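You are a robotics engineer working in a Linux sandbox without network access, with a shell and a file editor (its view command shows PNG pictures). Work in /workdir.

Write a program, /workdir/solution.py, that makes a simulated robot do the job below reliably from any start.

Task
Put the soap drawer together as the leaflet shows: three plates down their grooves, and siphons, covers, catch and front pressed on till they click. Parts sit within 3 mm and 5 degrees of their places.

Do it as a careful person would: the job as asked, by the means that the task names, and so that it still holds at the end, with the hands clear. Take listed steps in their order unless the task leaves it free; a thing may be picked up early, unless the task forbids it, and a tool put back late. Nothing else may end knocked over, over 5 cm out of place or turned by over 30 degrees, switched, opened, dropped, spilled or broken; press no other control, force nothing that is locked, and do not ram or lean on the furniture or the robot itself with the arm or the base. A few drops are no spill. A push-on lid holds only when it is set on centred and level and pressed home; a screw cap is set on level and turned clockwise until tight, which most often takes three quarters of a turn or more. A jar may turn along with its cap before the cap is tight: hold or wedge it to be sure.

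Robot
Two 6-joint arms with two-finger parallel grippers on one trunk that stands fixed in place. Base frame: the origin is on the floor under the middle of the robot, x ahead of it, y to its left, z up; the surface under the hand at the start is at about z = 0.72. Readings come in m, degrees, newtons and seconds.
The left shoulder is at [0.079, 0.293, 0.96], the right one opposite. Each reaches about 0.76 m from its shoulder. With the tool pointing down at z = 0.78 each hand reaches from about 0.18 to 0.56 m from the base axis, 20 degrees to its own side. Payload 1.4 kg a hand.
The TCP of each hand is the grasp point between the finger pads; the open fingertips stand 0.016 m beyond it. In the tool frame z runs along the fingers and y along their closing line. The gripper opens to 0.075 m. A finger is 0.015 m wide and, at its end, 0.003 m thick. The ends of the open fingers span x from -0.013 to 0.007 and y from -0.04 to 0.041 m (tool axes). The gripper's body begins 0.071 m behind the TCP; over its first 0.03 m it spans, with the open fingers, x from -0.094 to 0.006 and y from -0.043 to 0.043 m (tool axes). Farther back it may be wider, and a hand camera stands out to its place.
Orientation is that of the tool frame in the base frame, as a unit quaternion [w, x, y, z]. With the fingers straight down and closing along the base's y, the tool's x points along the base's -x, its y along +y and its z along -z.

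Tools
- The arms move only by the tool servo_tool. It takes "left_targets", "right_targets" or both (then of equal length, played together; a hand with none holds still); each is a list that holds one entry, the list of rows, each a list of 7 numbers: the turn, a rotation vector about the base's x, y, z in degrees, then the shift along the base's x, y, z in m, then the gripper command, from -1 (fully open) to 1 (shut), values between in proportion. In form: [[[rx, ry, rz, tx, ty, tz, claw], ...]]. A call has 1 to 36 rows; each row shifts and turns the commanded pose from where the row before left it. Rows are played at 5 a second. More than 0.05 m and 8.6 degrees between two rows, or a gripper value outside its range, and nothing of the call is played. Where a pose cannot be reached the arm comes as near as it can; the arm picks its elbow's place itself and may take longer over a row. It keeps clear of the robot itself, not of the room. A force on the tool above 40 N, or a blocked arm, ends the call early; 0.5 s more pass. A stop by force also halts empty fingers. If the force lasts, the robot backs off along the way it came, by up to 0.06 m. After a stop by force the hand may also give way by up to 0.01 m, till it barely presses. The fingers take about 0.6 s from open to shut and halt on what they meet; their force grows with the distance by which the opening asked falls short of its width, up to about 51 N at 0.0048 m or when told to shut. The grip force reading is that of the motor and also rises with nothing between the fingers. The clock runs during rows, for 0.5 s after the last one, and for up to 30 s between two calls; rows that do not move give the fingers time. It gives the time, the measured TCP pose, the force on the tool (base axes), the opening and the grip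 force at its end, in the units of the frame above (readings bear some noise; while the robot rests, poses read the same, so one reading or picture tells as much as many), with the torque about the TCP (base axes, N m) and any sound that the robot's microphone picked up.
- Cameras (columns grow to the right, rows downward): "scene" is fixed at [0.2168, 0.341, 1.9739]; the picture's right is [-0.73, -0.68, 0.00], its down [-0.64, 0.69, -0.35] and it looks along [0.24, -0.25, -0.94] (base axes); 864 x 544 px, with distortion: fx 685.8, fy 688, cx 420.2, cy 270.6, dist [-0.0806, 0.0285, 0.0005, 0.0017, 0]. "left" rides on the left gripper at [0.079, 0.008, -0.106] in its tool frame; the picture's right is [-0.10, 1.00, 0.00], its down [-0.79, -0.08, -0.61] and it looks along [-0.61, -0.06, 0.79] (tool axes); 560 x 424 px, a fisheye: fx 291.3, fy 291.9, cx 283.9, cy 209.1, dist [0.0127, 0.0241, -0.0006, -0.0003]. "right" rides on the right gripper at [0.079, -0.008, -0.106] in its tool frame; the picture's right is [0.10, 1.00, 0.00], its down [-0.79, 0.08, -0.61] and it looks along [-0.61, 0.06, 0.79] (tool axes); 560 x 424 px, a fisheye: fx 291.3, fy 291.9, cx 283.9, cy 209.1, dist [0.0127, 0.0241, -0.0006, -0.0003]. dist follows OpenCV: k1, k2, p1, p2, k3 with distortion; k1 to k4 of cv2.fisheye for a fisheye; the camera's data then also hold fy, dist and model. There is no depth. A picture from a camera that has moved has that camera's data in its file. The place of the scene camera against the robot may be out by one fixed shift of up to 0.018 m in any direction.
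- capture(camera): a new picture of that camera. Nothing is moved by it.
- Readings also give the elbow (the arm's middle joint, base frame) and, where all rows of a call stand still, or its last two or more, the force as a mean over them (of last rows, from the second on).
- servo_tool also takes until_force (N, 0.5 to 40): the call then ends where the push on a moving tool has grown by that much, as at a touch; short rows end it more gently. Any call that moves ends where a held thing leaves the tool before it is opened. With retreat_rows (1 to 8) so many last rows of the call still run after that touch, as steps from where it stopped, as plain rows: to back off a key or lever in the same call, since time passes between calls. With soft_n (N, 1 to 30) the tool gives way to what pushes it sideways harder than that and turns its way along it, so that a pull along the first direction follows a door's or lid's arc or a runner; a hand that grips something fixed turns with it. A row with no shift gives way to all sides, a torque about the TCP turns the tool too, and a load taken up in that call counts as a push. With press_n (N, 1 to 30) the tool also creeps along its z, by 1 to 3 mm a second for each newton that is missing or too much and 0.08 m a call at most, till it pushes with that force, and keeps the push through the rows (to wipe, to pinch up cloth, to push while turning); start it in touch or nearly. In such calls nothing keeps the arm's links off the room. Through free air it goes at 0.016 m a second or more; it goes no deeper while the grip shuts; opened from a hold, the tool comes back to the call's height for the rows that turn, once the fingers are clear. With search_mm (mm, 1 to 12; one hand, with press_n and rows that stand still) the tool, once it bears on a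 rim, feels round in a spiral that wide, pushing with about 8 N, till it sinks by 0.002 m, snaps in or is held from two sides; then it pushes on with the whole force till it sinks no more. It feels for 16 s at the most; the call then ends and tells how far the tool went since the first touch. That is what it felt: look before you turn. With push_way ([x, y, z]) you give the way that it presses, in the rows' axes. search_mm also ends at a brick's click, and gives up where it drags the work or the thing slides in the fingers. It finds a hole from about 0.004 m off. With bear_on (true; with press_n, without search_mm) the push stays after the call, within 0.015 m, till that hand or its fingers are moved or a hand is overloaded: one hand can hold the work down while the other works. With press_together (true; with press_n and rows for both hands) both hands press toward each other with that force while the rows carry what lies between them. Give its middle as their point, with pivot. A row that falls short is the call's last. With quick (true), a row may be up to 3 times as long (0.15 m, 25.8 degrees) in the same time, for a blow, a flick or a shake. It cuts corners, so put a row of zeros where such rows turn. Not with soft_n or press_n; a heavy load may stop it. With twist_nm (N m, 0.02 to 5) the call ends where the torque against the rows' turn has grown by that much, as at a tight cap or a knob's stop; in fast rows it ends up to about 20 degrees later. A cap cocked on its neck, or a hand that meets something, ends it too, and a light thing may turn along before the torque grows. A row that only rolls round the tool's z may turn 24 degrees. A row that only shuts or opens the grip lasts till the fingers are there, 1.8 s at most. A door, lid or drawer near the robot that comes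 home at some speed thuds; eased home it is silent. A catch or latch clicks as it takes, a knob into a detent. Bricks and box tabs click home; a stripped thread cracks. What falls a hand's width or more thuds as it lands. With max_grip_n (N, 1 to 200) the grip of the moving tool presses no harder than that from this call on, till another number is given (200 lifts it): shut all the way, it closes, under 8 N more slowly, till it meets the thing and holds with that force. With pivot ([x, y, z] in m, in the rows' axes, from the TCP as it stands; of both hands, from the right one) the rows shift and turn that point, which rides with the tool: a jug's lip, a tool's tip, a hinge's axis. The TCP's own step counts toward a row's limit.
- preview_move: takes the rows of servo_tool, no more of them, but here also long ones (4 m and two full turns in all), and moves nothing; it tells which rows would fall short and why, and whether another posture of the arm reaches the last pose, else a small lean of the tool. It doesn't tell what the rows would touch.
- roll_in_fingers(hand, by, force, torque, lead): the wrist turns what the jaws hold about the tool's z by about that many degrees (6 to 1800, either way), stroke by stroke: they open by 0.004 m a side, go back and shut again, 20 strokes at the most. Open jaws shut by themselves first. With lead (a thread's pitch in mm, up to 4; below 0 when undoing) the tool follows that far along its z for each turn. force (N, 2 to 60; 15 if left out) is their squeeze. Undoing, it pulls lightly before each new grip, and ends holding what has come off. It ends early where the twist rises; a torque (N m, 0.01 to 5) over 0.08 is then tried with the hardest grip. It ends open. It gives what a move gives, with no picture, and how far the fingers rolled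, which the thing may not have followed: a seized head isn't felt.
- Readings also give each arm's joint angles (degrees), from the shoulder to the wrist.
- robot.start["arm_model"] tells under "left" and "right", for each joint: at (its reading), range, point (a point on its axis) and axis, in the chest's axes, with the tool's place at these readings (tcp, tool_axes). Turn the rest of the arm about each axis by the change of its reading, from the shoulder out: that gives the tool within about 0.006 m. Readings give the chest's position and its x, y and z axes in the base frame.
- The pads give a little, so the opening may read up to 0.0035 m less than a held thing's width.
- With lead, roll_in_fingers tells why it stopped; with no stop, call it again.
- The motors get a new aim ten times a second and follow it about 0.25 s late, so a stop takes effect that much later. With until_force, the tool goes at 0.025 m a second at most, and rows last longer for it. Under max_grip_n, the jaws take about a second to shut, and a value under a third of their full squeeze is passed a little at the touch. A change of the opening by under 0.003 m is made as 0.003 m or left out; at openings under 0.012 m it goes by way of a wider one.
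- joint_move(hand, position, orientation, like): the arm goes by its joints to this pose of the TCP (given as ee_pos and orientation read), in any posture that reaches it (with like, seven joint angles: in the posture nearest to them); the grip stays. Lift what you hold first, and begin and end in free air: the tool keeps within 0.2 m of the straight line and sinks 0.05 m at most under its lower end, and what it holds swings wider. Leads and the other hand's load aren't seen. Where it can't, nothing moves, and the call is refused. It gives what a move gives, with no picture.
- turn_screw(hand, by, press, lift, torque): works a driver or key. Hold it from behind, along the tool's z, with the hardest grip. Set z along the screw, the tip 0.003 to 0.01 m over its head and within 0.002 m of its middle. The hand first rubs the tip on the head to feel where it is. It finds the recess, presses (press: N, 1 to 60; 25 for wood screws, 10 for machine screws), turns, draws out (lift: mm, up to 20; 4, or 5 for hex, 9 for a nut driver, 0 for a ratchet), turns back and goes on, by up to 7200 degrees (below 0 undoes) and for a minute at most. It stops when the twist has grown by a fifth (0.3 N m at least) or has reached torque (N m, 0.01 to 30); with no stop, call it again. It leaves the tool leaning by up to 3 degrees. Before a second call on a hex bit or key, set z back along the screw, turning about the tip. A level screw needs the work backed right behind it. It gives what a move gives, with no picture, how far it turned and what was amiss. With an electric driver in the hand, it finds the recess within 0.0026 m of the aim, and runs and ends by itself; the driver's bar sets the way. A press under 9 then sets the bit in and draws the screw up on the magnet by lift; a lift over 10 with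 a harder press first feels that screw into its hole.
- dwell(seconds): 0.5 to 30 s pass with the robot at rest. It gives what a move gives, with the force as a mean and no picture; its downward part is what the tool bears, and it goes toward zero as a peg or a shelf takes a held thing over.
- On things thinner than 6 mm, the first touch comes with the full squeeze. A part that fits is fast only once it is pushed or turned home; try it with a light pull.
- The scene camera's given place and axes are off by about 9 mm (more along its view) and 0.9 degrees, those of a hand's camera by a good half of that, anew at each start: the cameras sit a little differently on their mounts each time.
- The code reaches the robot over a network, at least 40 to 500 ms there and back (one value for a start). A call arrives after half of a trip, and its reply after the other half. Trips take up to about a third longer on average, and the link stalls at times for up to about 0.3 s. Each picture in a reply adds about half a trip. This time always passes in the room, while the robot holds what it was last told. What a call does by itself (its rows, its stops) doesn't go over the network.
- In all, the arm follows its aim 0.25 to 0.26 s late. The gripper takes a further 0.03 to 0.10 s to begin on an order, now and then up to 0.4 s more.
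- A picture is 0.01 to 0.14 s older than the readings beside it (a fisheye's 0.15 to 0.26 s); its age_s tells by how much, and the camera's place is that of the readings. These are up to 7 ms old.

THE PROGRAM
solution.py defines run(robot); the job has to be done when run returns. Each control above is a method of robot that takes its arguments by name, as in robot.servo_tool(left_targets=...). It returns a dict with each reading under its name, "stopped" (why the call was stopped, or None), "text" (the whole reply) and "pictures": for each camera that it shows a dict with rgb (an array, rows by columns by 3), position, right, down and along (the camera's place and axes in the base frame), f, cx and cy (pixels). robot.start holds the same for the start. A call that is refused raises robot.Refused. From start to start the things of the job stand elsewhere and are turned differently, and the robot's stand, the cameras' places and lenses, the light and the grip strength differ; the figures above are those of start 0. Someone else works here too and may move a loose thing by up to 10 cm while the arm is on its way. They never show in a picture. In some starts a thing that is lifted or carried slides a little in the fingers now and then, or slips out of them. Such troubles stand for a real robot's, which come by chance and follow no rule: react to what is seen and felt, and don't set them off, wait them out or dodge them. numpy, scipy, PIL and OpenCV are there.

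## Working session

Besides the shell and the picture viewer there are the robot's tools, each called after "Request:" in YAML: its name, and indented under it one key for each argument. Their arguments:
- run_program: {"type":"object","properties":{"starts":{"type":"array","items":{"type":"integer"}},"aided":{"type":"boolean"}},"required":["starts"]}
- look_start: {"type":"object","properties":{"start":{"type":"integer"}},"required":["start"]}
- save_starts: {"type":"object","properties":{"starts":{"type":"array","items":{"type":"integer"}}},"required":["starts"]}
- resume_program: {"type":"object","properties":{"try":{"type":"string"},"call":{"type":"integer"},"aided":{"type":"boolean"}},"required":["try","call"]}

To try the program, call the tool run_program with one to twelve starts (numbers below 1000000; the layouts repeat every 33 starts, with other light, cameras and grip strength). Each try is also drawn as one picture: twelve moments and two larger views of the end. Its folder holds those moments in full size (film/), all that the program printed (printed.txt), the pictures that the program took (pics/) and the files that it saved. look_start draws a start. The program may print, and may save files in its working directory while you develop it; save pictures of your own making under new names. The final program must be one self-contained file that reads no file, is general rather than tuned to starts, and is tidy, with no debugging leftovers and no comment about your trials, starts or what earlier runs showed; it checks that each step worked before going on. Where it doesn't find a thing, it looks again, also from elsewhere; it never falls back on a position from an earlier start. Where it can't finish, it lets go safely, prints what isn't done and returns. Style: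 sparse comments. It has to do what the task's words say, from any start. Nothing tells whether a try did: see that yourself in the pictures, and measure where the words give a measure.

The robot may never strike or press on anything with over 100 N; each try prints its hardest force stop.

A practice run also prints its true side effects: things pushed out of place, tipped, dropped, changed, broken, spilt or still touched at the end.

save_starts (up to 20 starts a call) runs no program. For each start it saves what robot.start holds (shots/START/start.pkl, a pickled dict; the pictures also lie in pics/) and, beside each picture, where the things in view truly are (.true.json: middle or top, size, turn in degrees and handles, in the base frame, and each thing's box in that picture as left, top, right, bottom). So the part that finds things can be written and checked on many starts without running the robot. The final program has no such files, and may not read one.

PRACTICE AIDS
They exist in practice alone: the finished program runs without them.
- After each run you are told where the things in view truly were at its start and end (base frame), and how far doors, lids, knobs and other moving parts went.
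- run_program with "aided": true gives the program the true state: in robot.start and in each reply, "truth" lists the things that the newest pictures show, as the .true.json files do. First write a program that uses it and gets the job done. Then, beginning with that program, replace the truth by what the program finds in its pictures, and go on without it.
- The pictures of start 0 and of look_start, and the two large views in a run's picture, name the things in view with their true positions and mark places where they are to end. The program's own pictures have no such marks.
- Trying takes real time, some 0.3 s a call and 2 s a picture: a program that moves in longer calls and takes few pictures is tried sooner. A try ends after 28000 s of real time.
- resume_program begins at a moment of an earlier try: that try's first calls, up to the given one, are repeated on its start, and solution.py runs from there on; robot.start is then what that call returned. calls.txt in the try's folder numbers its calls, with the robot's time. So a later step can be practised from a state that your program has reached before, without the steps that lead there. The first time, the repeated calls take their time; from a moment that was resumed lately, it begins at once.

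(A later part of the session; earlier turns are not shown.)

Request:
run_program:
  starts: [410,411,412,413,414,415,416,417,418,419]

```text
start 410: the program ran to its end; ended at 1283 s after 722 calls; force stops 0; side effects: none; picture: runs/034_start410/film.png
truly, at the start (base frame, m): blue liquid gate middle [0.507, -0.1, 0.76], turned -90.0 degrees; grey divider middle [0.507, -0.212, 0.76], turned -90.0 degrees; orange lint comb middle [0.565, -0.155, 0.76], turned -90.0 degrees; blue siphon cap middle [0.646, 0.203, 0.74], turned -180.0 degrees; pink well cover middle [0.477, 0.185, 0.74], turned -90.0 degrees; blue siphon cap middle [0.459, 0.411, 0.734], turned 61.0 degrees; yellow well cover middle [0.477, 0.273, 0.74], turned -90.0 degrees; red stop catch middle [0.467, 0.33, 0.735], turned 22.0 degrees; teal drawer front middle [0.427, -0.152, 0.739], turned -49.0 degrees; white soap drawer middle [0.542, 0.05, 0.753], turned -90.0 degrees; green work board middle [0.58, 0.05, 0.731], turned -90.0 degrees; yellow t-shirt middle [0.566, -0.432, 0.752], its own corners (two of the hem, then the upper outer ends) [[0.57, -0.511, 0.721], [0.562, -0.439, 0.721], [0.664, -0.383, 0.721], [0.489, -0.487, 0.721]], the middle of its top edge [0.588, -0.348, 0.725], 20% lying open
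truly, at the end (base frame, m): blue liquid gate middle [0.501, 0.076, 0.763], turned -90.0 degrees; grey divider middle [0.553, 0.075, 0.763], turned -90.0 degrees; orange lint comb middle [0.605, 0.075, 0.763], turned -90.0 degrees; blue siphon cap middle [0.601, 0.011, 0.763], turned -174.0 degrees; pink well cover middle [0.488, 0.011, 0.783], turned -90.0 degrees; blue siphon cap middle [0.508, 0.011, 0.763], turned 170.0 degrees; yellow well cover middle [0.581, 0.011, 0.783], turned -90.0 degrees; red stop catch middle [0.641, 0.075, 0.78], turned -90.0 degrees; teal drawer front middle [0.425, 0.048, 0.762], turned -90.0 degrees; yellow t-shirt middle [0.566, -0.432, 0.752], its own corners (two of the hem, then the upper outer ends) [[0.57, -0.511, 0.721], [0.562, -0.439, 0.721], [0.664, -0.383, 0.721], [0.489, -0.487, 0.721]], the middle of its top edge [0.588, -0.348, 0.725], 20% lying open
The soap drawer is put together.

start 411: the program ran to its end; ended at 1340 s after 752 calls; force stops 0; side effects: none; picture: runs/034_start411/film.png
truly, at the start (base frame, m): blue liquid gate middle [0.507, -0.1, 0.76], turned -90.0 degrees; grey divider middle [0.507, -0.212, 0.76], turned -90.0 degrees; orange lint comb middle [0.565, -0.155, 0.76], turned -90.0 degrees; blue siphon cap middle [0.623, 0.204, 0.74], turned 123.0 degrees; pink well cover middle [0.477, 0.185, 0.74], turned -90.0 degrees; blue siphon cap middle [0.597, 0.36, 0.74], turned 177.0 degrees; yellow well cover middle [0.477, 0.273, 0.74], turned -90.0 degrees; red stop catch middle [0.452, 0.351, 0.735], turned -157.0 degrees; teal drawer front middle [0.432, -0.141, 0.739], turned -77.0 degrees; white soap drawer middle [0.542, 0.05, 0.753], turned -90.0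 degrees; green work board middle [0.58, 0.05, 0.731], turned -90.0 degrees; yellow t-shirt middle [0.566, -0.432, 0.752], its own corners (two of the hem, then the upper outer ends) [[0.57, -0.511, 0.721], [0.562, -0.439, 0.721], [0.664, -0.383, 0.721], [0.489, -0.487, 0.721]], the middle of its top edge [0.588, -0.348, 0.725], 20% lying open
truly, at the end (base frame, m): blue liquid gate middle [0.501, 0.076, 0.763], turned -90.0 degrees; grey divider middle [0.553, 0.076, 0.763], turned -90.0 degrees; orange lint comb middle [0.605, 0.076, 0.763], turned -90.0 degrees; blue siphon cap middle [0.602, 0.012, 0.763], turned -31.0 degrees; pink well cover middle [0.489, 0.011, 0.783], turned -90.0 degrees; blue siphon cap middle [0.509, 0.011, 0.763], turned -52.0 degrees; yellow well cover middle [0.582, 0.012, 0.783], turned -90.0 degrees; red stop catch middle [0.641, 0.076, 0.78], turned -90.0 degrees; teal drawer front middle [0.425, 0.048, 0.762], turned -90.0 degrees; yellow t-shirt middle [0.566, -0.432, 0.752], its own corners (two of the hem, then the upper outer ends) [[0.57, -0.511, 0.721], [0.562, -0.439, 0.721], [0.664, -0.383, 0.721], [0.489, -0.487, 0.721]], the middle of its top edge [0.588, -0.348, 0.725], 20% lying open
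The soap drawer is put together.

start 412: the program ran to its end; ended at 1153 s after 659 calls; force stops 0; side effects: none; picture: runs/034_start412/film.png
truly, at the start (base frame, m): blue liquid gate middle [0.507, -0.05, 0.76], turned -90.0 degrees; grey divider middle [0.507, -0.162, 0.76], turned -90.0 degrees; orange lint comb middle [0.565, -0.105, 0.76], turned -90.0 degrees; blue siphon cap middle [0.645, 0.266, 0.74], turned -27.0 degrees; pink well cover middle [0.477, 0.235, 0.74], turned -90.0 degrees; blue siphon cap middle [0.383, 0.408, 0.734], turned 75.0 degrees; yellow well cover middle [0.477, 0.323, 0.74], turned -90.0 degrees; red stop catch middle [0.47, 0.392, 0.743], turned -90.0 degrees; teal drawer front middle [0.444, -0.105, 0.762], turned -90.0 degrees; yellow t-shirt middle [0.566, -0.382, 0.752], its own corners (two of the hem, then the upper outer ends) [[0.57, -0.461, 0.721], [0.562, -0.389, 0.721], [0.664, -0.333, 0.721], [0.489, -0.437, 0.721]], the middle of its top edge [0.589, -0.298, 0.725], 20% lying open
truly, at the end (base frame, m): blue liquid gate middle [0.499, 0.129, 0.763], turned -89.0 degrees; grey divider middle [0.551, 0.129, 0.763], turned -89.0 degrees; orange lint comb middle [0.603, 0.129, 0.763], turned -89.0 degrees; blue siphon cap middle [0.6, 0.065, 0.763], turned -39.0 degrees; pink well cover middle [0.487, 0.064, 0.783], turned -89.0 degrees; blue siphon cap middle [0.507, 0.064, 0.763], turned 175.0 degrees; yellow well cover middle [0.58, 0.065, 0.783], turned -89.0 degrees; red stop catch middle [0.639, 0.13, 0.78], turned -89.0 degrees; teal drawer front middle [0.423, 0.1, 0.762], turned -89.0 degrees; yellow t-shirt middle [0.566, -0.382, 0.752], its own corners (two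 of the hem, then the upper outer ends) [[0.57, -0.461, 0.721], [0.562, -0.389, 0.721], [0.664, -0.333, 0.721], [0.489, -0.437, 0.721]], the middle of its top edge [0.589, -0.298, 0.725], 20% lying open
The soap drawer is put together.

start 413: the program ran to its end; ended at 863 s after 624 calls; force stops 0; side effects: none; picture: runs/034_start413/film.png
truly, at the start (base frame, m): blue liquid gate middle [0.507, -0.05, 0.76], turned -90.0 degrees; grey divider middle [0.507, -0.162, 0.76], turned -90.0 degrees; orange lint comb middle [0.565, -0.105, 0.76], turned -90.0 degrees; blue siphon cap middle [0.57, 0.24, 0.756], turned -90.0 degrees; pink well cover middle [0.477, 0.235, 0.74], turned -90.0 degrees; blue siphon cap middle [0.354, 0.366, 0.732], turned 16.0 degrees; yellow well cover middle [0.477, 0.323, 0.74], turned -90.0 degrees; red stop catch middle [0.47, 0.392, 0.743], turned -90.0 degrees; teal drawer front middle [0.444, -0.105, 0.762], turned -90.0 degrees; yellow t-shirt middle [0.566, -0.382, 0.752], its own corners (two of the hem, then the upper outer ends) [[0.57, -0.461, 0.721], [0.562, -0.389, 0.721], [0.664, -0.333, 0.721], [0.489, -0.437, 0.721]], the middle of its top edge [0.588, -0.298, 0.725], 20% lying open
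truly, at the end (base frame, m): blue liquid gate middle [0.5, 0.128, 0.763], turned -90.0 degrees; grey divider middle [0.553, 0.128, 0.763], turned -90.0 degrees; orange lint comb middle [0.605, 0.128, 0.763], turned -90.0 degrees; blue siphon cap middle [0.602, 0.064, 0.763], turned 151.0 degrees; pink well cover middle [0.489, 0.063, 0.783], turned -90.0 degrees; blue siphon cap middle [0.509, 0.063, 0.763], turned -115.0 degrees; yellow well cover middle [0.582, 0.064, 0.783], turned -89.0 degrees; red stop catch middle [0.641, 0.128, 0.78], turned -90.0 degrees; teal drawer front middle [0.425, 0.1, 0.762], turned -90.0 degrees; yellow t-shirt middle [0.566, -0.382, 0.752], its own corners (two of the hem, then the upper outer ends) [[0.57, -0.461, 0.721], [0.562, -0.389, 0.721], [0.664, -0.333, 0.721], [0.489, -0.437, 0.721]], the middle of its top edge [0.588, -0.298, 0.725], 20% lying open
The soap drawer is put together.

start 414: the program ran to its end; ended at 1048 s after 692 calls; force stops 0; side effects: none; picture: runs/034_start414/film.png
truly, at the start (base frame, m): blue liquid gate middle [0.507, -0.1, 0.76], turned -90.0 degrees; grey divider middle [0.507, -0.212, 0.76], turned -90.0 degrees; orange lint comb middle [0.565, -0.155, 0.76], turned -90.0 degrees; blue siphon cap middle [0.636, 0.239, 0.74], turned -103.0 degrees; pink well cover middle [0.477, 0.185, 0.74], turned -90.0 degrees; blue siphon cap middle [0.503, 0.42, 0.734], turned -107.0 degrees; yellow well cover middle [0.477, 0.273, 0.74], turned -90.0 degrees; red stop catch middle [0.47, 0.342, 0.743], turned -90.0 degrees; teal drawer front middle [0.444, -0.155, 0.762], turned -90.0 degrees; yellow t-shirt middle [0.566, -0.432, 0.752], its own corners (two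 of the hem, then the upper outer ends) [[0.57, -0.511, 0.721], [0.562, -0.439, 0.721], [0.664, -0.383, 0.721], [0.489, -0.487, 0.721]], the middle of its top edge [0.588, -0.348, 0.725], 20% lying open
truly, at the end (base frame, m): blue liquid gate middle [0.501, 0.078, 0.763], turned -90.0 degrees; grey divider middle [0.553, 0.077, 0.763], turned -90.0 degrees; orange lint comb middle [0.605, 0.077, 0.763], turned -90.0 degrees; blue siphon cap middle [0.602, 0.013, 0.763], turned 2.0 degrees; pink well cover middle [0.489, 0.013, 0.783], turned -90.0 degrees; blue siphon cap middle [0.509, 0.013, 0.763], turned -4.0 degrees; yellow well cover middle [0.582, 0.013, 0.783], turned -90.0 degrees; red stop catch middle [0.641, 0.077, 0.78], turned -90.0 degrees; teal drawer front middle [0.425, 0.05, 0.762], turned -90.0 degrees; yellow t-shirt middle [0.566, -0.432, 0.752], its own corners (two of the hem, then the upper outer ends) [[0.57, -0.511, 0.721], [0.562, -0.439, 0.721], [0.664, -0.383, 0.721], [0.489, -0.487, 0.721]], the middle of its top edge [0.588, -0.348, 0.725], 20% lying open
The soap drawer is put together.

start 415: the program ran to its end; ended at 1303 s after 757 calls; force stops 0; side effects: none; picture: runs/034_start415/film.png
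truly, at the start (base frame, m): blue liquid gate middle [0.507, -0.1, 0.76], turned -90.0 degrees; grey divider middle [0.507, -0.212, 0.76], turned -90.0 degrees; orange lint comb middle [0.565, -0.155, 0.76], turned -90.0 degrees; blue siphon cap middle [0.641, -0.097, 0.74], turned -150.0 degrees; pink well cover middle [0.477, 0.185, 0.74], turned -90.0 degrees; blue siphon cap middle [0.491, 0.414, 0.734], turned 109.0 degrees; yellow well cover middle [0.477, 0.273, 0.74], turned -90.0 degrees; red stop catch middle [0.47, 0.342, 0.743], turned -90.0 degrees; teal drawer front middle [0.444, -0.155, 0.762], turned -90.0 degrees; white soap drawer middle [0.542, 0.05, 0.753], turned -90.0 degrees; green work board middle [0.58, 0.05, 0.731], turned -90.0 degrees; yellow t-shirt middle [0.566, -0.432, 0.752], its own corners (two of the hem, then the upper outer ends) [[0.57, -0.511, 0.721], [0.562, -0.439, 0.721], [0.664, -0.383, 0.721], [0.489, -0.487, 0.721]], the middle of its top edge [0.588, -0.348, 0.725], 20% lying open
truly, at the end (base frame, m): blue liquid gate middle [0.502, 0.076, 0.763], turned -90.0 degrees; grey divider middle [0.554, 0.076, 0.763], turned -90.0 degrees; orange lint comb middle [0.606, 0.075, 0.763], turned -90.0 degrees; blue siphon cap middle [0.602, 0.011, 0.763], turned -102.0 degrees; pink well cover middle [0.489, 0.012, 0.783], turned -91.0 degrees; blue siphon cap middle [0.509, 0.012, 0.763], turned -64.0 degrees; yellow well cover middle [0.582, 0.011, 0.783], turned -90.0 degrees; red stop catch middle [0.642, 0.075, 0.78], turned -90.0 degrees; teal drawer front middle [0.426, 0.049, 0.762], turned -90.0 degrees; yellow t-shirt middle [0.566, -0.432, 0.752], its own corners (two of the hem, then the upper outer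 ends) [[0.57, -0.511, 0.721], [0.562, -0.439, 0.721], [0.664, -0.383, 0.721], [0.489, -0.487, 0.721]], the middle of its top edge [0.588, -0.348, 0.725], 20% lying open
The soap drawer is put together.

start 416: the program ran to its end; ended at 921 s after 632 calls; force stops 0; side effects: none; picture: runs/034_start416/film.png
truly, at the start (base frame, m): blue liquid gate middle [0.507, -0.1, 0.76], turned -90.0 degrees; grey divider middle [0.507, -0.212, 0.76], turned -90.0 degrees; orange lint comb middle [0.565, -0.155, 0.76], turned -90.0 degrees; blue siphon cap middle [0.57, 0.19, 0.756], turned -90.0 degrees; pink well cover middle [0.477, 0.185, 0.74], turned -90.0 degrees; blue siphon cap middle [0.465, 0.401, 0.733], turned 132.0 degrees; yellow well cover middle [0.477, 0.273, 0.74], turned -90.0 degrees; red stop catch middle [0.47, 0.342, 0.743], turned -90.0 degrees; teal drawer front middle [0.444, -0.155, 0.762], turned -90.0 degrees; white soap drawer middle [0.541, 0.05, 0.753], turned -90.0 degrees; green work board middle [0.58, 0.05, 0.731], turned -90.0 degrees; yellow t-shirt middle [0.566, -0.432, 0.752], its own corners (two of the hem, then the upper outer ends) [[0.57, -0.511, 0.721], [0.562, -0.439, 0.721], [0.664, -0.383, 0.721], [0.489, -0.487, 0.721]], the middle of its top edge [0.589, -0.348, 0.725], 20% lying open
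truly, at the end (base frame, m): blue liquid gate middle [0.501, 0.076, 0.763], turned -89.0 degrees; grey divider middle [0.553, 0.075, 0.763], turned -90.0 degrees; orange lint comb middle [0.605, 0.075, 0.763], turned -90.0 degrees; blue siphon cap middle [0.602, 0.011, 0.763], turned 148.0 degrees; pink well cover middle [0.489, 0.011, 0.783], turned -90.0 degrees; blue siphon cap middle [0.509, 0.011, 0.763], turned -144.0 degrees; yellow well cover middle [0.582, 0.011, 0.783], turned -90.0 degrees; red stop catch middle [0.641, 0.075, 0.78], turned -89.0 degrees; teal drawer front middle [0.425, 0.048, 0.762], turned -90.0 degrees; yellow t-shirt middle [0.566, -0.432, 0.752], its own corners (two of the hem, then the upper outer ends) [[0.57, -0.511, 0.721], [0.562, -0.439, 0.721], [0.664, -0.383, 0.721], [0.489, -0.487, 0.721]], the middle of its top edge [0.589, -0.348, 0.725], 20% lying open
The soap drawer is put together.

start 417: the program ran to its end; ended at 1167 s after 669 calls; force stops 0; side effects: none; picture: runs/034_start417/film.png
truly, at the start (base frame, m): blue liquid gate middle [0.507, -0.1, 0.76], turned -90.0 degrees; grey divider middle [0.507, -0.212, 0.76], turned -90.0 degrees; orange lint comb middle [0.565, -0.155, 0.76], turned -90.0 degrees; blue siphon cap middle [0.659, 0.268, 0.74], turned 139.0 degrees; pink well cover middle [0.477, 0.185, 0.74], turned -90.0 degrees; blue siphon cap middle [0.385, 0.38, 0.734], turned -24.0 degrees; yellow well cover middle [0.477, 0.273, 0.74], turned -90.0 degrees; red stop catch middle [0.47, 0.342, 0.743], turned -90.0 degrees; teal drawer front middle [0.444, -0.155, 0.762], turned -90.0 degrees; white soap drawer middle [0.542, 0.05, 0.753], turned -90.0 degrees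; green work board middle [0.58, 0.05, 0.731], turned -90.0 degrees; yellow t-shirt middle [0.566, -0.432, 0.752], its own corners (two of the hem, then the upper outer ends) [[0.57, -0.511, 0.721], [0.562, -0.439, 0.721], [0.664, -0.383, 0.721], [0.489, -0.487, 0.721]], the middle of its top edge [0.588, -0.348, 0.725], 20% lying open
truly, at the end (base frame, m): blue liquid gate middle [0.5, 0.073, 0.763], turned -90.0 degrees; grey divider middle [0.552, 0.073, 0.763], turned -90.0 degrees; orange lint comb middle [0.604, 0.073, 0.763], turned -90.0 degrees; blue siphon cap middle [0.6, 0.009, 0.763], turned -162.0 degrees; pink well cover middle [0.487, 0.009, 0.783], turned -90.0 degrees; blue siphon cap middle [0.507, 0.009, 0.763], turned 0.0 degrees; yellow well cover middle [0.58, 0.009, 0.783], turned -90.0 degrees; red stop catch middle [0.64, 0.072, 0.78], turned -91.0 degrees; teal drawer front middle [0.424, 0.046, 0.762], turned -90.0 degrees; yellow t-shirt middle [0.566, -0.432, 0.752], its own corners (two of the hem, then the upper outer ends) [[0.57, -0.511, 0.721], [0.562, -0.439, 0.721], [0.664, -0.383, 0.721], [0.489, -0.487, 0.721]], the middle of its top edge [0.588, -0.348, 0.725], 20% lying open
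The soap drawer is put together.

start 418: the program ran to its end; ended at 962 s after 657 calls; force stops 0; side effects: none; picture: runs/034_start418/film.png
truly, at the start (base frame, m): blue liquid gate middle [0.507, -0.1, 0.76], turned -90.0 degrees; grey divider middle [0.507, -0.212, 0.76], turned -90.0 degrees; orange lint comb middle [0.565, -0.155, 0.76], turned -90.0 degrees; blue siphon cap middle [0.623, 0.264, 0.74], turned -166.0 degrees; pink well cover middle [0.477, 0.185, 0.74], turned -90.0 degrees; blue siphon cap middle [0.506, 0.37, 0.739], turned 136.0 degrees; yellow well cover middle [0.477, 0.273, 0.74], turned -90.0 degrees; red stop catch middle [0.458, 0.358, 0.735], turned 75.0 degrees; teal drawer front middle [0.444, -0.155, 0.762], turned -90.0 degrees; white soap drawer middle [0.541, 0.05, 0.753], turned -90.0 degrees; green work board middle [0.58, 0.05, 0.731], turned -90.0 degrees; yellow t-shirt middle [0.566, -0.432, 0.752], its own corners (two of the hem, then the upper outer ends) [[0.57, -0.511, 0.721], [0.562, -0.439, 0.721], [0.664, -0.383, 0.721], [0.489, -0.487, 0.721]], the middle of its top edge [0.589, -0.348, 0.725], 20% lying open
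truly, at the end (base frame, m): blue liquid gate middle [0.502, 0.077, 0.763], turned -90.0 degrees; grey divider middle [0.554, 0.076, 0.763], turned -90.0 degrees; orange lint comb middle [0.606, 0.076, 0.763], turned -90.0 degrees; blue siphon cap middle [0.603, 0.012, 0.763], turned -29.0 degrees; pink well cover middle [0.49, 0.012, 0.783], turned -90.0 degrees; blue siphon cap middle [0.51, 0.012, 0.763], turned -5.0 degrees; yellow well cover middle [0.583, 0.012, 0.783], turned -90.0 degrees; red stop catch middle [0.642, 0.076, 0.78], turned -90.0 degrees; teal drawer front middle [0.426, 0.049, 0.762], turned -90.0 degrees; yellow t-shirt middle [0.566, -0.432, 0.752], its own corners (two of the hem, then the upper outer ends) [[0.57, -0.511, 0.721], [0.562, -0.439, 0.721], [0.664, -0.383, 0.721], [0.489, -0.487, 0.721]], the middle of its top edge [0.589, -0.348, 0.725], 20% lying open
The soap drawer is put together.

start 419: the program ran to its end; ended at 1054 s after 720 calls; force stops 0; side effects: none; picture: runs/034_start419/film.png
truly, at the start (base frame, m): blue liquid gate middle [0.507, -0.15, 0.76], turned -90.0 degrees; grey divider middle [0.507, -0.262, 0.76], turned -90.0 degrees; orange lint comb middle [0.565, -0.205, 0.76], turned -90.0 degrees; blue siphon cap middle [0.631, 0.192, 0.74], turned 80.0 degrees; pink well cover middle [0.477, 0.135, 0.74], turned -90.0 degrees; blue siphon cap middle [0.394, 0.342, 0.734], turned 6.0 degrees; yellow well cover middle [0.477, 0.223, 0.74], turned -90.0 degrees; red stop catch middle [0.488, 0.298, 0.735], turned -123.0 degrees; teal drawer front middle [0.444, -0.205, 0.762], turned -90.0 degrees; white soap drawer middle [0.541, 0.0, 0.753], turned -90.0 degrees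; green work board middle [0.58, 0.0, 0.731], turned -90.0 degrees; yellow t-shirt middle [0.566, -0.482, 0.752], its own corners (two of the hem, then the upper outer ends) [[0.57, -0.561, 0.721], [0.562, -0.489, 0.721], [0.664, -0.433, 0.721], [0.489, -0.537, 0.721]], the middle of its top edge [0.588, -0.398, 0.725], 20% lying open
truly, at the end (base frame, m): blue liquid gate middle [0.501, 0.027, 0.763], turned -90.0 degrees; grey divider middle [0.553, 0.027, 0.763], turned -90.0 degrees; orange lint comb middle [0.605, 0.026, 0.763], turned -90.0 degrees; blue siphon cap middle [0.602, -0.038, 0.763], turned -14.0 degrees; pink well cover middle [0.489, -0.037, 0.783], turned -90.0 degrees; blue siphon cap middle [0.509, -0.037, 0.763], turned 136.0 degrees; yellow well cover middle [0.582, -0.038, 0.783], turned -90.0 degrees; red stop catch middle [0.641, 0.026, 0.78], turned -91.0 degrees; teal drawer front middle [0.425, 0.0, 0.762], turned -90.0 degrees; yellow t-shirt middle [0.566, -0.482, 0.752], its own corners (two of the hem, then the upper outer ends) [[0.57, -0.561, 0.721], [0.562, -0.489, 0.721], [0.664, -0.433, 0.721], [0.489, -0.537, 0.721]], the middle of its top edge [0.588, -0.398, 0.725], 20% lying open
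The soap drawer is put together.
```

Request:
run_program:
  starts: [420,421,422,423,424,425,426]

```text
start 420: the program ran to its end; ended at 1406 s after 710 calls; force stops 0; side effects: none; picture: runs/035_start420/film.png
truly, at the start (base frame, m): blue liquid gate middle [0.557, -0.2, 0.76], turned -90.0 degrees; grey divider middle [0.557, -0.312, 0.76], turned -90.0 degrees; orange lint comb middle [0.615, -0.255, 0.76], turned -90.0 degrees; blue siphon cap middle [0.688, 0.16, 0.74], turned 62.0 degrees; pink well cover middle [0.527, 0.085, 0.74], turned -90.0 degrees; blue siphon cap middle [0.438, 0.325, 0.732], turned -37.0 degrees; yellow well cover middle [0.527, 0.173, 0.74], turned -90.0 degrees; red stop catch middle [0.52, 0.242, 0.743], turned -90.0 degrees; teal drawer front middle [0.491, -0.27, 0.742], turned 65.0 degrees; yellow t-shirt middle [0.616, -0.532, 0.752], its own corners (two of the hem, then the upper outer ends) [[0.62, -0.611, 0.721], [0.612, -0.539, 0.721], [0.714, -0.483, 0.721], [0.539, -0.587, 0.721]], the middle of its top edge [0.638, -0.448, 0.725], 20% lying open
truly, at the end (base frame, m): blue liquid gate middle [0.552, -0.022, 0.763], turned -90.0 degrees; grey divider middle [0.604, -0.023, 0.763], turned -90.0 degrees; orange lint comb middle [0.656, -0.023, 0.763], turned -90.0 degrees; blue siphon cap middle [0.652, -0.088, 0.763], turned -34.0 degrees; pink well cover middle [0.539, -0.087, 0.783], turned -91.0 degrees; blue siphon cap middle [0.559, -0.087, 0.763], turned 160.0 degrees; yellow well cover middle [0.632, -0.087, 0.783], turned -90.0 degrees; red stop catch middle [0.692, -0.024, 0.78], turned -91.0 degrees; teal drawer front middle [0.476, -0.049, 0.762], turned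 -90.0 degrees; yellow t-shirt middle [0.616, -0.532, 0.752], its own corners (two of the hem, then the upper outer ends) [[0.62, -0.611, 0.721], [0.612, -0.539, 0.721], [0.714, -0.483, 0.721], [0.539, -0.587, 0.721]], the middle of its top edge [0.638, -0.448, 0.725], 20% lying open
The soap drawer is put together.

start 421: the program ran to its end; ended at 1201 s after 671 calls; force stops 0; side effects: none; picture: runs/035_start421/film.png
truly, at the start (base frame, m): blue liquid gate middle [0.507, -0.05, 0.76], turned -90.0 degrees; grey divider middle [0.507, -0.162, 0.76], turned -90.0 degrees; orange lint comb middle [0.565, -0.105, 0.76], turned -90.0 degrees; blue siphon cap middle [0.617, 0.201, 0.74], turned 30.0 degrees; pink well cover middle [0.477, 0.235, 0.74], turned -90.0 degrees; blue siphon cap middle [0.355, 0.308, 0.734], turned 164.0 degrees; yellow well cover middle [0.477, 0.323, 0.74], turned -90.0 degrees; red stop catch middle [0.47, 0.392, 0.743], turned -90.0 degrees; teal drawer front middle [0.444, -0.105, 0.762], turned -90.0 degrees; white soap drawer middle [0.542, 0.1, 0.753], turned -90.0 degrees; yellow t-shirt middle [0.566, -0.382, 0.752], its own corners (two of the hem, then the upper outer ends) [[0.57, -0.461, 0.721], [0.562, -0.389, 0.721], [0.664, -0.333, 0.721], [0.489, -0.437, 0.721]], the middle of its top edge [0.588, -0.298, 0.725], 20% lying open; green work board middle [0.58, 0.1, 0.731], turned -90.0 degrees
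truly, at the end (base frame, m): blue liquid gate middle [0.499, 0.127, 0.763], turned -90.0 degrees; grey divider middle [0.551, 0.127, 0.763], turned -90.0 degrees; orange lint comb middle [0.603, 0.127, 0.763], turned -90.0 degrees; blue siphon cap middle [0.6, 0.063, 0.763], turned 4.0 degrees; pink well cover middle [0.487, 0.062, 0.783], turned -90.0 degrees; blue siphon cap middle [0.507, 0.062, 0.763], turned 17.0 degrees; yellow well cover middle [0.58, 0.063, 0.783], turned -90.0 degrees; red stop catch middle [0.639, 0.127, 0.78], turned -88.0 degrees; teal drawer front middle [0.424, 0.098, 0.762], turned -89.0 degrees; yellow t-shirt middle [0.566, -0.382, 0.752], its own corners (two of the hem, then the upper outer ends) [[0.57, -0.461, 0.721], [0.562, -0.389, 0.721], [0.664, -0.333, 0.721], [0.489, -0.437, 0.721]], the middle of its top edge [0.588, -0.298, 0.725], 20% lying open
The soap drawer is put together.

start 422: the program ran to its end; ended at 1445 s after 676 calls; force stops 0; side effects: none; picture: runs/035_start422/film.png
truly, at the start (base frame, m): blue liquid gate middle [0.507, -0.05, 0.76], turned -90.0 degrees; grey divider middle [0.507, -0.162, 0.76], turned -90.0 degrees; orange lint comb middle [0.565, -0.105, 0.76], turned -90.0 degrees; blue siphon cap middle [0.625, 0.232, 0.74], turned -78.0 degrees; pink well cover middle [0.477, 0.235, 0.74], turned -90.0 degrees; blue siphon cap middle [0.377, 0.329, 0.734], turned 52.0 degrees; yellow well cover middle [0.477, 0.323, 0.74], turned -90.0 degrees; red stop catch middle [0.47, 0.392, 0.743], turned -90.0 degrees; teal drawer front middle [0.431, -0.107, 0.739], turned -118.0 degrees; white soap drawer middle [0.542, 0.1, 0.753], turned -90.0 degrees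; green work board middle [0.58, 0.1, 0.731], turned -90.0 degrees; yellow t-shirt middle [0.566, -0.382, 0.752], its own corners (two of the hem, then the upper outer ends) [[0.57, -0.461, 0.721], [0.562, -0.389, 0.721], [0.664, -0.333, 0.721], [0.489, -0.437, 0.721]], the middle of its top edge [0.588, -0.298, 0.725], 20% lying open
truly, at the end (base frame, m): blue liquid gate middle [0.498, 0.13, 0.763], turned -89.0 degrees; grey divider middle [0.55, 0.129, 0.763], turned -89.0 degrees; orange lint comb middle [0.602, 0.13, 0.763], turned -89.0 degrees; blue siphon cap middle [0.599, 0.066, 0.763], turned -20.0 degrees; pink well cover middle [0.486, 0.065, 0.783], turned -90.0 degrees; blue siphon cap middle [0.506, 0.065, 0.763], turned -58.0 degrees; yellow well cover middle [0.579, 0.065, 0.783], turned -89.0 degrees; red stop catch middle [0.638, 0.13, 0.78], turned -89.0 degrees; teal drawer front middle [0.422, 0.101, 0.762], turned -89.0 degrees; yellow t-shirt middle [0.566, -0.382, 0.752], its own corners (two of the hem, then the upper outer ends) [[0.57, -0.461, 0.721], [0.562, -0.389, 0.721], [0.664, -0.333, 0.721], [0.489, -0.437, 0.721]], the middle of its top edge [0.588, -0.298, 0.725], 20% lying open
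The soap drawer is put together.

start 423: the program ran to its end; ended at 1369 s after 681 calls; force stops 0; side effects: none; picture: runs/035_start423/film.png
truly, at the start (base frame, m): blue liquid gate middle [0.507, -0.1, 0.76], turned -90.0 degrees; grey divider middle [0.507, -0.212, 0.76], turned -90.0 degrees; orange lint comb middle [0.565, -0.155, 0.76], turned -90.0 degrees; blue siphon cap middle [0.646, 0.16, 0.74], turned -166.0 degrees; pink well cover middle [0.477, 0.185, 0.74], turned -90.0 degrees; blue siphon cap middle [0.383, 0.361, 0.734], turned -113.0 degrees; yellow well cover middle [0.477, 0.273, 0.74], turned -90.0 degrees; red stop catch middle [0.47, 0.342, 0.743], turned -90.0 degrees; teal drawer front middle [0.444, -0.155, 0.762], turned -90.0 degrees; white soap drawer middle [0.542, 0.05, 0.753], turned -90.0 degrees; green work board middle [0.58, 0.05, 0.731], turned -90.0 degrees; yellow t-shirt middle [0.566, -0.432, 0.752], its own corners (two of the hem, then the upper outer ends) [[0.57, -0.511, 0.721], [0.562, -0.439, 0.721], [0.664, -0.383, 0.721], [0.489, -0.487, 0.721]], the middle of its top edge [0.588, -0.348, 0.725], 20% lying open
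truly, at the end (base frame, m): blue liquid gate middle [0.501, 0.077, 0.763], turned -90.0 degrees; grey divider middle [0.553, 0.077, 0.763], turned -90.0 degrees; orange lint comb middle [0.605, 0.077, 0.763], turned -90.0 degrees; blue siphon cap middle [0.602, 0.013, 0.763], turned -51.0 degrees; pink well cover middle [0.489, 0.012, 0.783], turned -90.0 degrees; blue siphon cap middle [0.509, 0.012, 0.763], turned -162.0 degrees; yellow well cover middle [0.582, 0.013, 0.783], turned -90.0 degrees; red stop catch middle [0.641, 0.077, 0.78], turned -90.0 degrees; teal drawer front middle [0.425, 0.049, 0.762], turned -90.0 degrees; yellow t-shirt middle [0.566, -0.432, 0.752], its own corners (two of the hem, then the upper outer ends) [[0.57, -0.511, 0.721], [0.562, -0.439, 0.721], [0.664, -0.383, 0.721], [0.489, -0.487, 0.721]], the middle of its top edge [0.588, -0.348, 0.725], 20% lying open
The soap drawer is put together.

start 424: the program ran to its end; ended at 1266 s after 662 calls; force stops 0; side effects: none; picture: runs/035_start424/film.png
truly, at the start (base frame, m): blue liquid gate middle [0.507, -0.05, 0.76], turned -90.0 degrees; grey divider middle [0.507, -0.162, 0.76], turned -90.0 degrees; orange lint comb middle [0.565, -0.105, 0.76], turned -90.0 degrees; blue siphon cap middle [0.66, 0.212, 0.74], turned 176.0 degrees; pink well cover middle [0.477, 0.235, 0.74], turned -90.0 degrees; blue siphon cap middle [0.55, 0.442, 0.734], turned 59.0 degrees; yellow well cover middle [0.477, 0.323, 0.74], turned -90.0 degrees; red stop catch middle [0.47, 0.392, 0.743], turned -90.0 degrees; teal drawer front middle [0.444, -0.105, 0.762], turned -90.0 degrees; white soap drawer middle [0.542, 0.1, 0.753], turned -90.0 degrees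; green work board middle [0.58, 0.1, 0.731], turned -90.0 degrees; yellow t-shirt middle [0.566, -0.382, 0.752], its own corners (two of the hem, then the upper outer ends) [[0.57, -0.461, 0.721], [0.562, -0.389, 0.721], [0.664, -0.333, 0.721], [0.489, -0.437, 0.721]], the middle of its top edge [0.588, -0.298, 0.725], 20% lying open
truly, at the end (base frame, m): blue liquid gate middle [0.5, 0.127, 0.763], turned -90.0 degrees; grey divider middle [0.553, 0.126, 0.763], turned -90.0 degrees; orange lint comb middle [0.605, 0.127, 0.763], turned -90.0 degrees; blue siphon cap middle [0.601, 0.062, 0.763], turned -169.0 degrees; pink well cover middle [0.488, 0.062, 0.783], turned -90.0 degrees; blue siphon cap middle [0.508, 0.062, 0.763], turned -6.0 degrees; yellow well cover middle [0.581, 0.062, 0.783], turned -90.0 degrees; red stop catch middle [0.641, 0.126, 0.78], turned -89.0 degrees; teal drawer front middle [0.425, 0.099, 0.762], turned -90.0 degrees; yellow t-shirt middle [0.566, -0.382, 0.752], its own corners (two of the hem, then the upper outer ends) [[0.57, -0.461, 0.721], [0.562, -0.389, 0.721], [0.664, -0.333, 0.721], [0.489, -0.437, 0.721]], the middle of its top edge [0.588, -0.298, 0.725], 20% lying open
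The soap drawer is put together.

start 425: the program ran to its end; ended at 1147 s after 687 calls; force stops 0; side effects: none; picture: runs/035_start425/film.png
truly, at the start (base frame, m): blue liquid gate middle [0.507, -0.05, 0.76], turned -90.0 degrees; grey divider middle [0.507, -0.162, 0.76], turned -90.0 degrees; orange lint comb middle [0.565, -0.105, 0.76], turned -90.0 degrees; blue siphon cap middle [0.661, 0.299, 0.74], turned -4.0 degrees; pink well cover middle [0.477, 0.235, 0.74], turned -90.0 degrees; blue siphon cap middle [0.556, 0.353, 0.74], turned -97.0 degrees; yellow well cover middle [0.477, 0.323, 0.74], turned -90.0 degrees; red stop catch middle [0.454, 0.397, 0.735], turned 120.0 degrees; teal drawer front middle [0.444, -0.105, 0.762], turned -90.0 degrees; yellow t-shirt middle [0.566, -0.382, 0.752], its own corners (two of the hem, then the upper outer ends) [[0.57, -0.461, 0.721], [0.562, -0.389, 0.721], [0.664, -0.333, 0.721], [0.489, -0.437, 0.721]], the middle of its top edge [0.588, -0.298, 0.725], 20% lying open
truly, at the end (base frame, m): blue liquid gate middle [0.501, 0.127, 0.763], turned -89.0 degrees; grey divider middle [0.553, 0.128, 0.763], turned -89.0 degrees; orange lint comb middle [0.605, 0.128, 0.763], turned -89.0 degrees; blue siphon cap middle [0.601, 0.063, 0.763], turned -33.0 degrees; pink well cover middle [0.488, 0.062, 0.783], turned -90.0 degrees; blue siphon cap middle [0.508, 0.062, 0.763], turned 1.0 degrees; yellow well cover middle [0.581, 0.063, 0.783], turned -89.0 degrees; red stop catch middle [0.64, 0.128, 0.78], turned -90.0 degrees; teal drawer front middle [0.425, 0.099, 0.762], turned -89.0 degrees; yellow t-shirt middle [0.566, -0.382, 0.752], its own corners (two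 of the hem, then the upper outer ends) [[0.57, -0.461, 0.721], [0.562, -0.389, 0.721], [0.664, -0.333, 0.721], [0.489, -0.437, 0.721]], the middle of its top edge [0.588, -0.298, 0.725], 20% lying open
The soap drawer is put together.

start 426: the program ran to its end; ended at 1316 s after 711 calls; force stops 0; side effects: none; picture: runs/035_start426/film.png
truly, at the start (base frame, m): blue liquid gate middle [0.507, -0.1, 0.76], turned -90.0 degrees; grey divider middle [0.507, -0.212, 0.76], turned -90.0 degrees; orange lint comb middle [0.565, -0.155, 0.76], turned -90.0 degrees; blue siphon cap middle [0.646, 0.211, 0.74], turned -42.0 degrees; pink well cover middle [0.477, 0.185, 0.74], turned -90.0 degrees; blue siphon cap middle [0.501, 0.42, 0.734], turned 106.0 degrees; yellow well cover middle [0.477, 0.273, 0.74], turned -90.0 degrees; red stop catch middle [0.463, 0.331, 0.735], turned -121.0 degrees; teal drawer front middle [0.444, -0.155, 0.762], turned -90.0 degrees; yellow t-shirt middle [0.566, -0.432, 0.752], its own corners (two of the hem, then the upper outer ends) [[0.57, -0.511, 0.721], [0.562, -0.439, 0.721], [0.664, -0.383, 0.721], [0.489, -0.487, 0.721]], the middle of its top edge [0.588, -0.348, 0.725], 20% lying open
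truly, at the end (base frame, m): blue liquid gate middle [0.5, 0.076, 0.763], turned -90.0 degrees; grey divider middle [0.552, 0.076, 0.763], turned -90.0 degrees; orange lint comb middle [0.605, 0.076, 0.763], turned -90.0 degrees; blue siphon cap middle [0.601, 0.011, 0.763], turned -41.0 degrees; pink well cover middle [0.488, 0.011, 0.783], turned -90.0 degrees; blue siphon cap middle [0.508, 0.011, 0.763], turned -37.0 degrees; yellow well cover middle [0.581, 0.011, 0.783], turned -90.0 degrees; red stop catch middle [0.641, 0.075, 0.78], turned -90.0 degrees; teal drawer front middle [0.425, 0.048, 0.762], turned -90.0 degrees; yellow t-shirt middle [0.566, -0.432, 0.752], its own corners (two of the hem, then the upper outer ends) [[0.57, -0.511, 0.721], [0.562, -0.439, 0.721], [0.664, -0.383, 0.721], [0.489, -0.487, 0.721]], the middle of its top edge [0.588, -0.348, 0.725], 20% lying open
The soap drawer is put together.
```

Request:
run_program:
  starts: [427,428,429,430,431,432]

```text
start 427: the program ran to its end; ended at 1091 s after 651 calls; force stops 0; side effects: none; picture: runs/036_start427/film.png
truly, at the start (base frame, m): blue liquid gate middle [0.507, -0.2, 0.76], turned -90.0 degrees; grey divider middle [0.507, -0.312, 0.76], turned -90.0 degrees; orange lint comb middle [0.565, -0.255, 0.76], turned -90.0 degrees; blue siphon cap middle [0.642, -0.183, 0.74], turned -79.0 degrees; pink well cover middle [0.477, 0.085, 0.74], turned -90.0 degrees; blue siphon cap middle [0.448, 0.308, 0.733], turned 19.0 degrees; yellow well cover middle [0.477, 0.173, 0.74], turned -90.0 degrees; red stop catch middle [0.47, 0.242, 0.743], turned -90.0 degrees; teal drawer front middle [0.443, -0.257, 0.739], turned 73.0 degrees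; white soap drawer middle [0.541, -0.05, 0.753], turned -90.0 degrees; yellow t-shirt middle [0.566, -0.532, 0.752], its own corners (two of the hem, then the upper outer ends) [[0.57, -0.611, 0.721], [0.562, -0.539, 0.721], [0.664, -0.483, 0.721], [0.489, -0.587, 0.721]], the middle of its top edge [0.588, -0.448, 0.725], 20% lying open; green work board middle [0.58, -0.05, 0.731], turned -90.0 degrees
truly, at the end (base frame, m): blue liquid gate middle [0.5, -0.025, 0.763], turned -90.0 degrees; grey divider middle [0.552, -0.025, 0.763], turned -90.0 degrees; orange lint comb middle [0.604, -0.025, 0.763], turned -90.0 degrees; blue siphon cap middle [0.601, -0.089, 0.763], turned -155.0 degrees; pink well cover middle [0.488, -0.089, 0.783], turned -90.0 degrees; blue siphon cap middle [0.508, -0.089, 0.763], turned -13.0 degrees; yellow well cover middle [0.581, -0.089, 0.783], turned -90.0 degrees; red stop catch middle [0.64, -0.025, 0.78], turned -89.0 degrees; teal drawer front middle [0.424, -0.052, 0.762], turned -90.0 degrees; yellow t-shirt middle [0.566, -0.532, 0.752], its own corners (two of the hem, then the upper outer ends) [[0.57, -0.611, 0.721], [0.562, -0.539, 0.721], [0.664, -0.483, 0.721], [0.489, -0.587, 0.721]], the middle of its top edge [0.588, -0.448, 0.725], 20% lying open
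The soap drawer is put together.

start 428: the program ran to its end; ended at 1100 s after 672 calls; force stops 0; side effects: none; picture: runs/036_start428/film.png
truly, at the start (base frame, m): blue liquid gate middle [0.507, -0.05, 0.76], turned -90.0 degrees; grey divider middle [0.507, -0.162, 0.76], turned -90.0 degrees; orange lint comb middle [0.565, -0.105, 0.76], turned -90.0 degrees; blue siphon cap middle [0.654, 0.218, 0.74], turned -20.0 degrees; pink well cover middle [0.477, 0.235, 0.74], turned -90.0 degrees; blue siphon cap middle [0.422, 0.444, 0.734], turned 143.0 degrees; yellow well cover middle [0.477, 0.323, 0.74], turned -90.0 degrees; red stop catch middle [0.47, 0.392, 0.743], turned -90.0 degrees; teal drawer front middle [0.444, -0.105, 0.762], turned -90.0 degrees; white soap drawer middle [0.542, 0.1, 0.753], turned -90.0 degrees; green work board middle [0.58, 0.1, 0.731], turned -90.0 degrees; yellow t-shirt middle [0.566, -0.382, 0.752], its own corners (two of the hem, then the upper outer ends) [[0.57, -0.461, 0.721], [0.562, -0.389, 0.721], [0.664, -0.333, 0.721], [0.489, -0.437, 0.721]], the middle of its top edge [0.588, -0.298, 0.725], 20% lying open
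truly, at the end (base frame, m): blue liquid gate middle [0.5, 0.129, 0.763], turned -89.0 degrees; grey divider middle [0.551, 0.129, 0.763], turned -89.0 degrees; orange lint comb middle [0.603, 0.129, 0.763], turned -89.0 degrees; blue siphon cap middle [0.6, 0.064, 0.763], turned -35.0 degrees; pink well cover middle [0.487, 0.063, 0.783], turned -90.0 degrees; blue siphon cap middle [0.507, 0.064, 0.763], turned -43.0 degrees; yellow well cover middle [0.58, 0.064, 0.783], turned -89.0 degrees; red stop catch middle [0.639, 0.129, 0.78], turned -89.0 degrees; teal drawer front middle [0.424, 0.1, 0.762], turned -90.0 degrees; yellow t-shirt middle [0.566, -0.382, 0.752], its own corners (two of the hem, then the upper outer ends) [[0.57, -0.461, 0.721], [0.562, -0.389, 0.721], [0.664, -0.333, 0.721], [0.489, -0.437, 0.721]], the middle of its top edge [0.588, -0.298, 0.725], 20% lying open
The soap drawer is put together.

start 429: the program ran to its end; ended at 1111 s after 702 calls; force stops 0; side effects: none; picture: runs/036_start429/film.png
truly, at the start (base frame, m): blue liquid gate middle [0.507, -0.1, 0.76], turned -90.0 degrees; grey divider middle [0.507, -0.212, 0.76], turned -90.0 degrees; orange lint comb middle [0.565, -0.155, 0.76], turned -90.0 degrees; blue siphon cap middle [0.65, 0.149, 0.74], turned -106.0 degrees; pink well cover middle [0.477, 0.185, 0.74], turned -90.0 degrees; blue siphon cap middle [0.519, 0.361, 0.74], turned -96.0 degrees; yellow well cover middle [0.477, 0.273, 0.74], turned -90.0 degrees; red stop catch middle [0.472, 0.362, 0.735], turned -72.0 degrees; teal drawer front middle [0.449, -0.136, 0.739], turned 103.0 degrees; yellow t-shirt middle [0.566, -0.432, 0.752], its own corners (two of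 the hem, then the upper outer ends) [[0.57, -0.511, 0.721], [0.562, -0.439, 0.721], [0.664, -0.383, 0.721], [0.489, -0.487, 0.721]], the middle of its top edge [0.588, -0.348, 0.725], 20% lying open
truly, at the end (base frame, m): blue liquid gate middle [0.501, 0.075, 0.763], turned -90.0 degrees; grey divider middle [0.553, 0.075, 0.763], turned -90.0 degrees; orange lint comb middle [0.605, 0.075, 0.763], turned -90.0 degrees; blue siphon cap middle [0.508, 0.011, 0.763], turned 58.0 degrees; pink well cover middle [0.488, 0.011, 0.783], turned -90.0 degrees; blue siphon cap middle [0.601, 0.01, 0.763], turned 40.0 degrees; yellow well cover middle [0.581, 0.01, 0.783], turned -90.0 degrees; red stop catch middle [0.641, 0.074, 0.78], turned -89.0 degrees; teal drawer front middle [0.425, 0.048, 0.762], turned -90.0 degrees; yellow t-shirt middle [0.566, -0.432, 0.752], its own corners (two of the hem, then the upper outer ends) [[0.57, -0.511, 0.721], [0.562, -0.439, 0.721], [0.664, -0.383, 0.721], [0.489, -0.487, 0.721]], the middle of its top edge [0.588, -0.348, 0.725], 20% lying open
The soap drawer is put together.

start 430: the program ran to its end; ended at 1199 s after 689 calls; force stops 0; side effects: none; picture: runs/036_start430/film.png
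truly, at the start (base frame, m): blue liquid gate middle [0.507, -0.2, 0.76], turned -90.0 degrees; grey divider middle [0.507, -0.312, 0.76], turned -90.0 degrees; orange lint comb middle [0.565, -0.255, 0.76], turned -90.0 degrees; blue siphon cap middle [0.64, 0.092, 0.74], turned -45.0 degrees; pink well cover middle [0.477, 0.085, 0.74], turned -90.0 degrees; blue siphon cap middle [0.552, 0.328, 0.732], turned -116.0 degrees; yellow well cover middle [0.477, 0.173, 0.74], turned -90.0 degrees; red stop catch middle [0.46, 0.252, 0.735], turned 148.0 degrees; teal drawer front middle [0.444, -0.255, 0.762], turned -90.0 degrees; yellow t-shirt middle [0.566, -0.532, 0.752], its own corners (two of the hem, then the upper outer ends) [[0.57, -0.611, 0.721], [0.562, -0.539, 0.721], [0.664, -0.483, 0.721], [0.489, -0.587, 0.721]], the middle of its top edge [0.588, -0.448, 0.725], 20% lying open
truly, at the end (base frame, m): blue liquid gate middle [0.502, -0.024, 0.763], turned -90.0 degrees; grey divider middle [0.554, -0.024, 0.763], turned -90.0 degrees; orange lint comb middle [0.605, -0.024, 0.763], turned -90.0 degrees; blue siphon cap middle [0.602, -0.089, 0.763], turned -17.0 degrees; pink well cover middle [0.489, -0.088, 0.783], turned -91.0 degrees; blue siphon cap middle [0.509, -0.088, 0.763], turned -77.0 degrees; yellow well cover middle [0.582, -0.088, 0.783], turned -90.0 degrees; red stop catch middle [0.641, -0.025, 0.78], turned -91.0 degrees; teal drawer front middle [0.425, -0.051, 0.762], turned -90.0 degrees; yellow t-shirt middle [0.566, -0.532, 0.752], its own corners (two of the hem, then the upper outer ends) [[0.57, -0.611, 0.721], [0.562, -0.539, 0.721], [0.664, -0.483, 0.721], [0.489, -0.587, 0.721]], the middle of its top edge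 [0.588, -0.448, 0.725], 20% lying open
The soap drawer is put together.

start 431: the program ran to its end; ended at 1257 s after 673 calls; force stops 0; side effects: none; picture: runs/036_start431/film.png
truly, at the start (base frame, m): blue liquid gate middle [0.507, -0.1, 0.76], turned -90.0 degrees; grey divider middle [0.507, -0.212, 0.76], turned -90.0 degrees; orange lint comb middle [0.565, -0.155, 0.76], turned -90.0 degrees; blue siphon cap middle [0.669, 0.208, 0.74], turned -16.0 degrees; pink well cover middle [0.477, 0.185, 0.74], turned -90.0 degrees; blue siphon cap middle [0.365, 0.324, 0.734], turned 154.0 degrees; yellow well cover middle [0.477, 0.273, 0.74], turned -90.0 degrees; red stop catch middle [0.47, 0.342, 0.743], turned -90.0 degrees; teal drawer front middle [0.444, -0.155, 0.762], turned -90.0 degrees; white soap drawer middle [0.542, 0.05, 0.753], turned -90.0 degrees; green work board middle [0.58, 0.05, 0.731], turned -90.0 degrees
truly, at the end (base frame, m): blue liquid gate middle [0.501, 0.079, 0.763], turned -90.0 degrees; grey divider middle [0.553, 0.079, 0.763], turned -90.0 degrees; orange lint comb middle [0.605, 0.078, 0.763], turned -90.0 degrees; blue siphon cap middle [0.601, 0.014, 0.763], turned -31.0 degrees; pink well cover middle [0.488, 0.015, 0.783], turned -90.0 degrees; blue siphon cap middle [0.508, 0.015, 0.763], turned -82.0 degrees; yellow well cover middle [0.581, 0.014, 0.783], turned -90.0 degrees; red stop catch middle [0.641, 0.078, 0.78], turned -89.0 degrees; teal drawer front middle [0.424, 0.052, 0.762], turned -90.0 degrees; yellow t-shirt middle [0.566, -0.432, 0.752], its own corners (two of the hem, then the upper outer ends) [[0.57, -0.511, 0.721], [0.562, -0.439, 0.721], [0.664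, -0.383, 0.721], [0.489, -0.487, 0.721]], the middle of its top edge [0.588, -0.348, 0.725], 20% lying open
The soap drawer is put together.

start 432: the program ran to its end; ended at 1007 s after 644 calls; force stops 0; side effects: none; picture: runs/036_start432/film.png
truly, at the start (base frame, m): blue liquid gate middle [0.507, -0.1, 0.76], turned -90.0 degrees; grey divider middle [0.507, -0.212, 0.76], turned -90.0 degrees; orange lint comb middle [0.565, -0.155, 0.76], turned -90.0 degrees; blue siphon cap middle [0.57, 0.19, 0.756], turned -90.0 degrees; pink well cover middle [0.477, 0.185, 0.74], turned -90.0 degrees; blue siphon cap middle [0.393, 0.23, 0.734], turned -127.0 degrees; yellow well cover middle [0.477, 0.273, 0.74], turned -90.0 degrees; red stop catch middle [0.47, 0.342, 0.743], turned -90.0 degrees; teal drawer front middle [0.444, -0.155, 0.762], turned -90.0 degrees; white soap drawer middle [0.542, 0.05, 0.753], turned -90.0 degrees; green work board middle [0.58, 0.05, 0.731], turned -90.0 degrees; yellow t-shirt middle [0.566, -0.432, 0.752], its own corners (two of the hem, then the upper outer ends) [[0.57, -0.511, 0.721], [0.562, -0.439, 0.721], [0.664, -0.383, 0.721], [0.489, -0.487, 0.721]], the middle of its top edge [0.588, -0.348, 0.725], 20% lying open
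truly, at the end (base frame, m): blue liquid gate middle [0.5, 0.075, 0.763], turned -90.0 degrees; grey divider middle [0.552, 0.074, 0.763], turned -90.0 degrees; orange lint comb middle [0.604, 0.074, 0.763], turned -90.0 degrees; blue siphon cap middle [0.6, 0.01, 0.763], turned 147.0 degrees; pink well cover middle [0.487, 0.01, 0.783], turned -90.0 degrees; blue siphon cap middle [0.507, 0.01, 0.763], turned 2.0 degrees; yellow well cover middle [0.58, 0.01, 0.783], turned -90.0 degrees; red stop catch middle [0.64, 0.074, 0.78], turned -89.0 degrees; teal drawer front middle [0.424, 0.047, 0.762], turned -90.0 degrees; yellow t-shirt middle [0.566, -0.432, 0.752], its own corners (two of the hem, then the upper outer ends) [[0.57, -0.511, 0.721], [0.562, -0.439, 0.721], [0.664, -0.383, 0.721], [0.489, -0.487, 0.721]], the middle of its top edge [0.588, -0.348, 0.725], 20% lying open
The soap drawer is put together.
```

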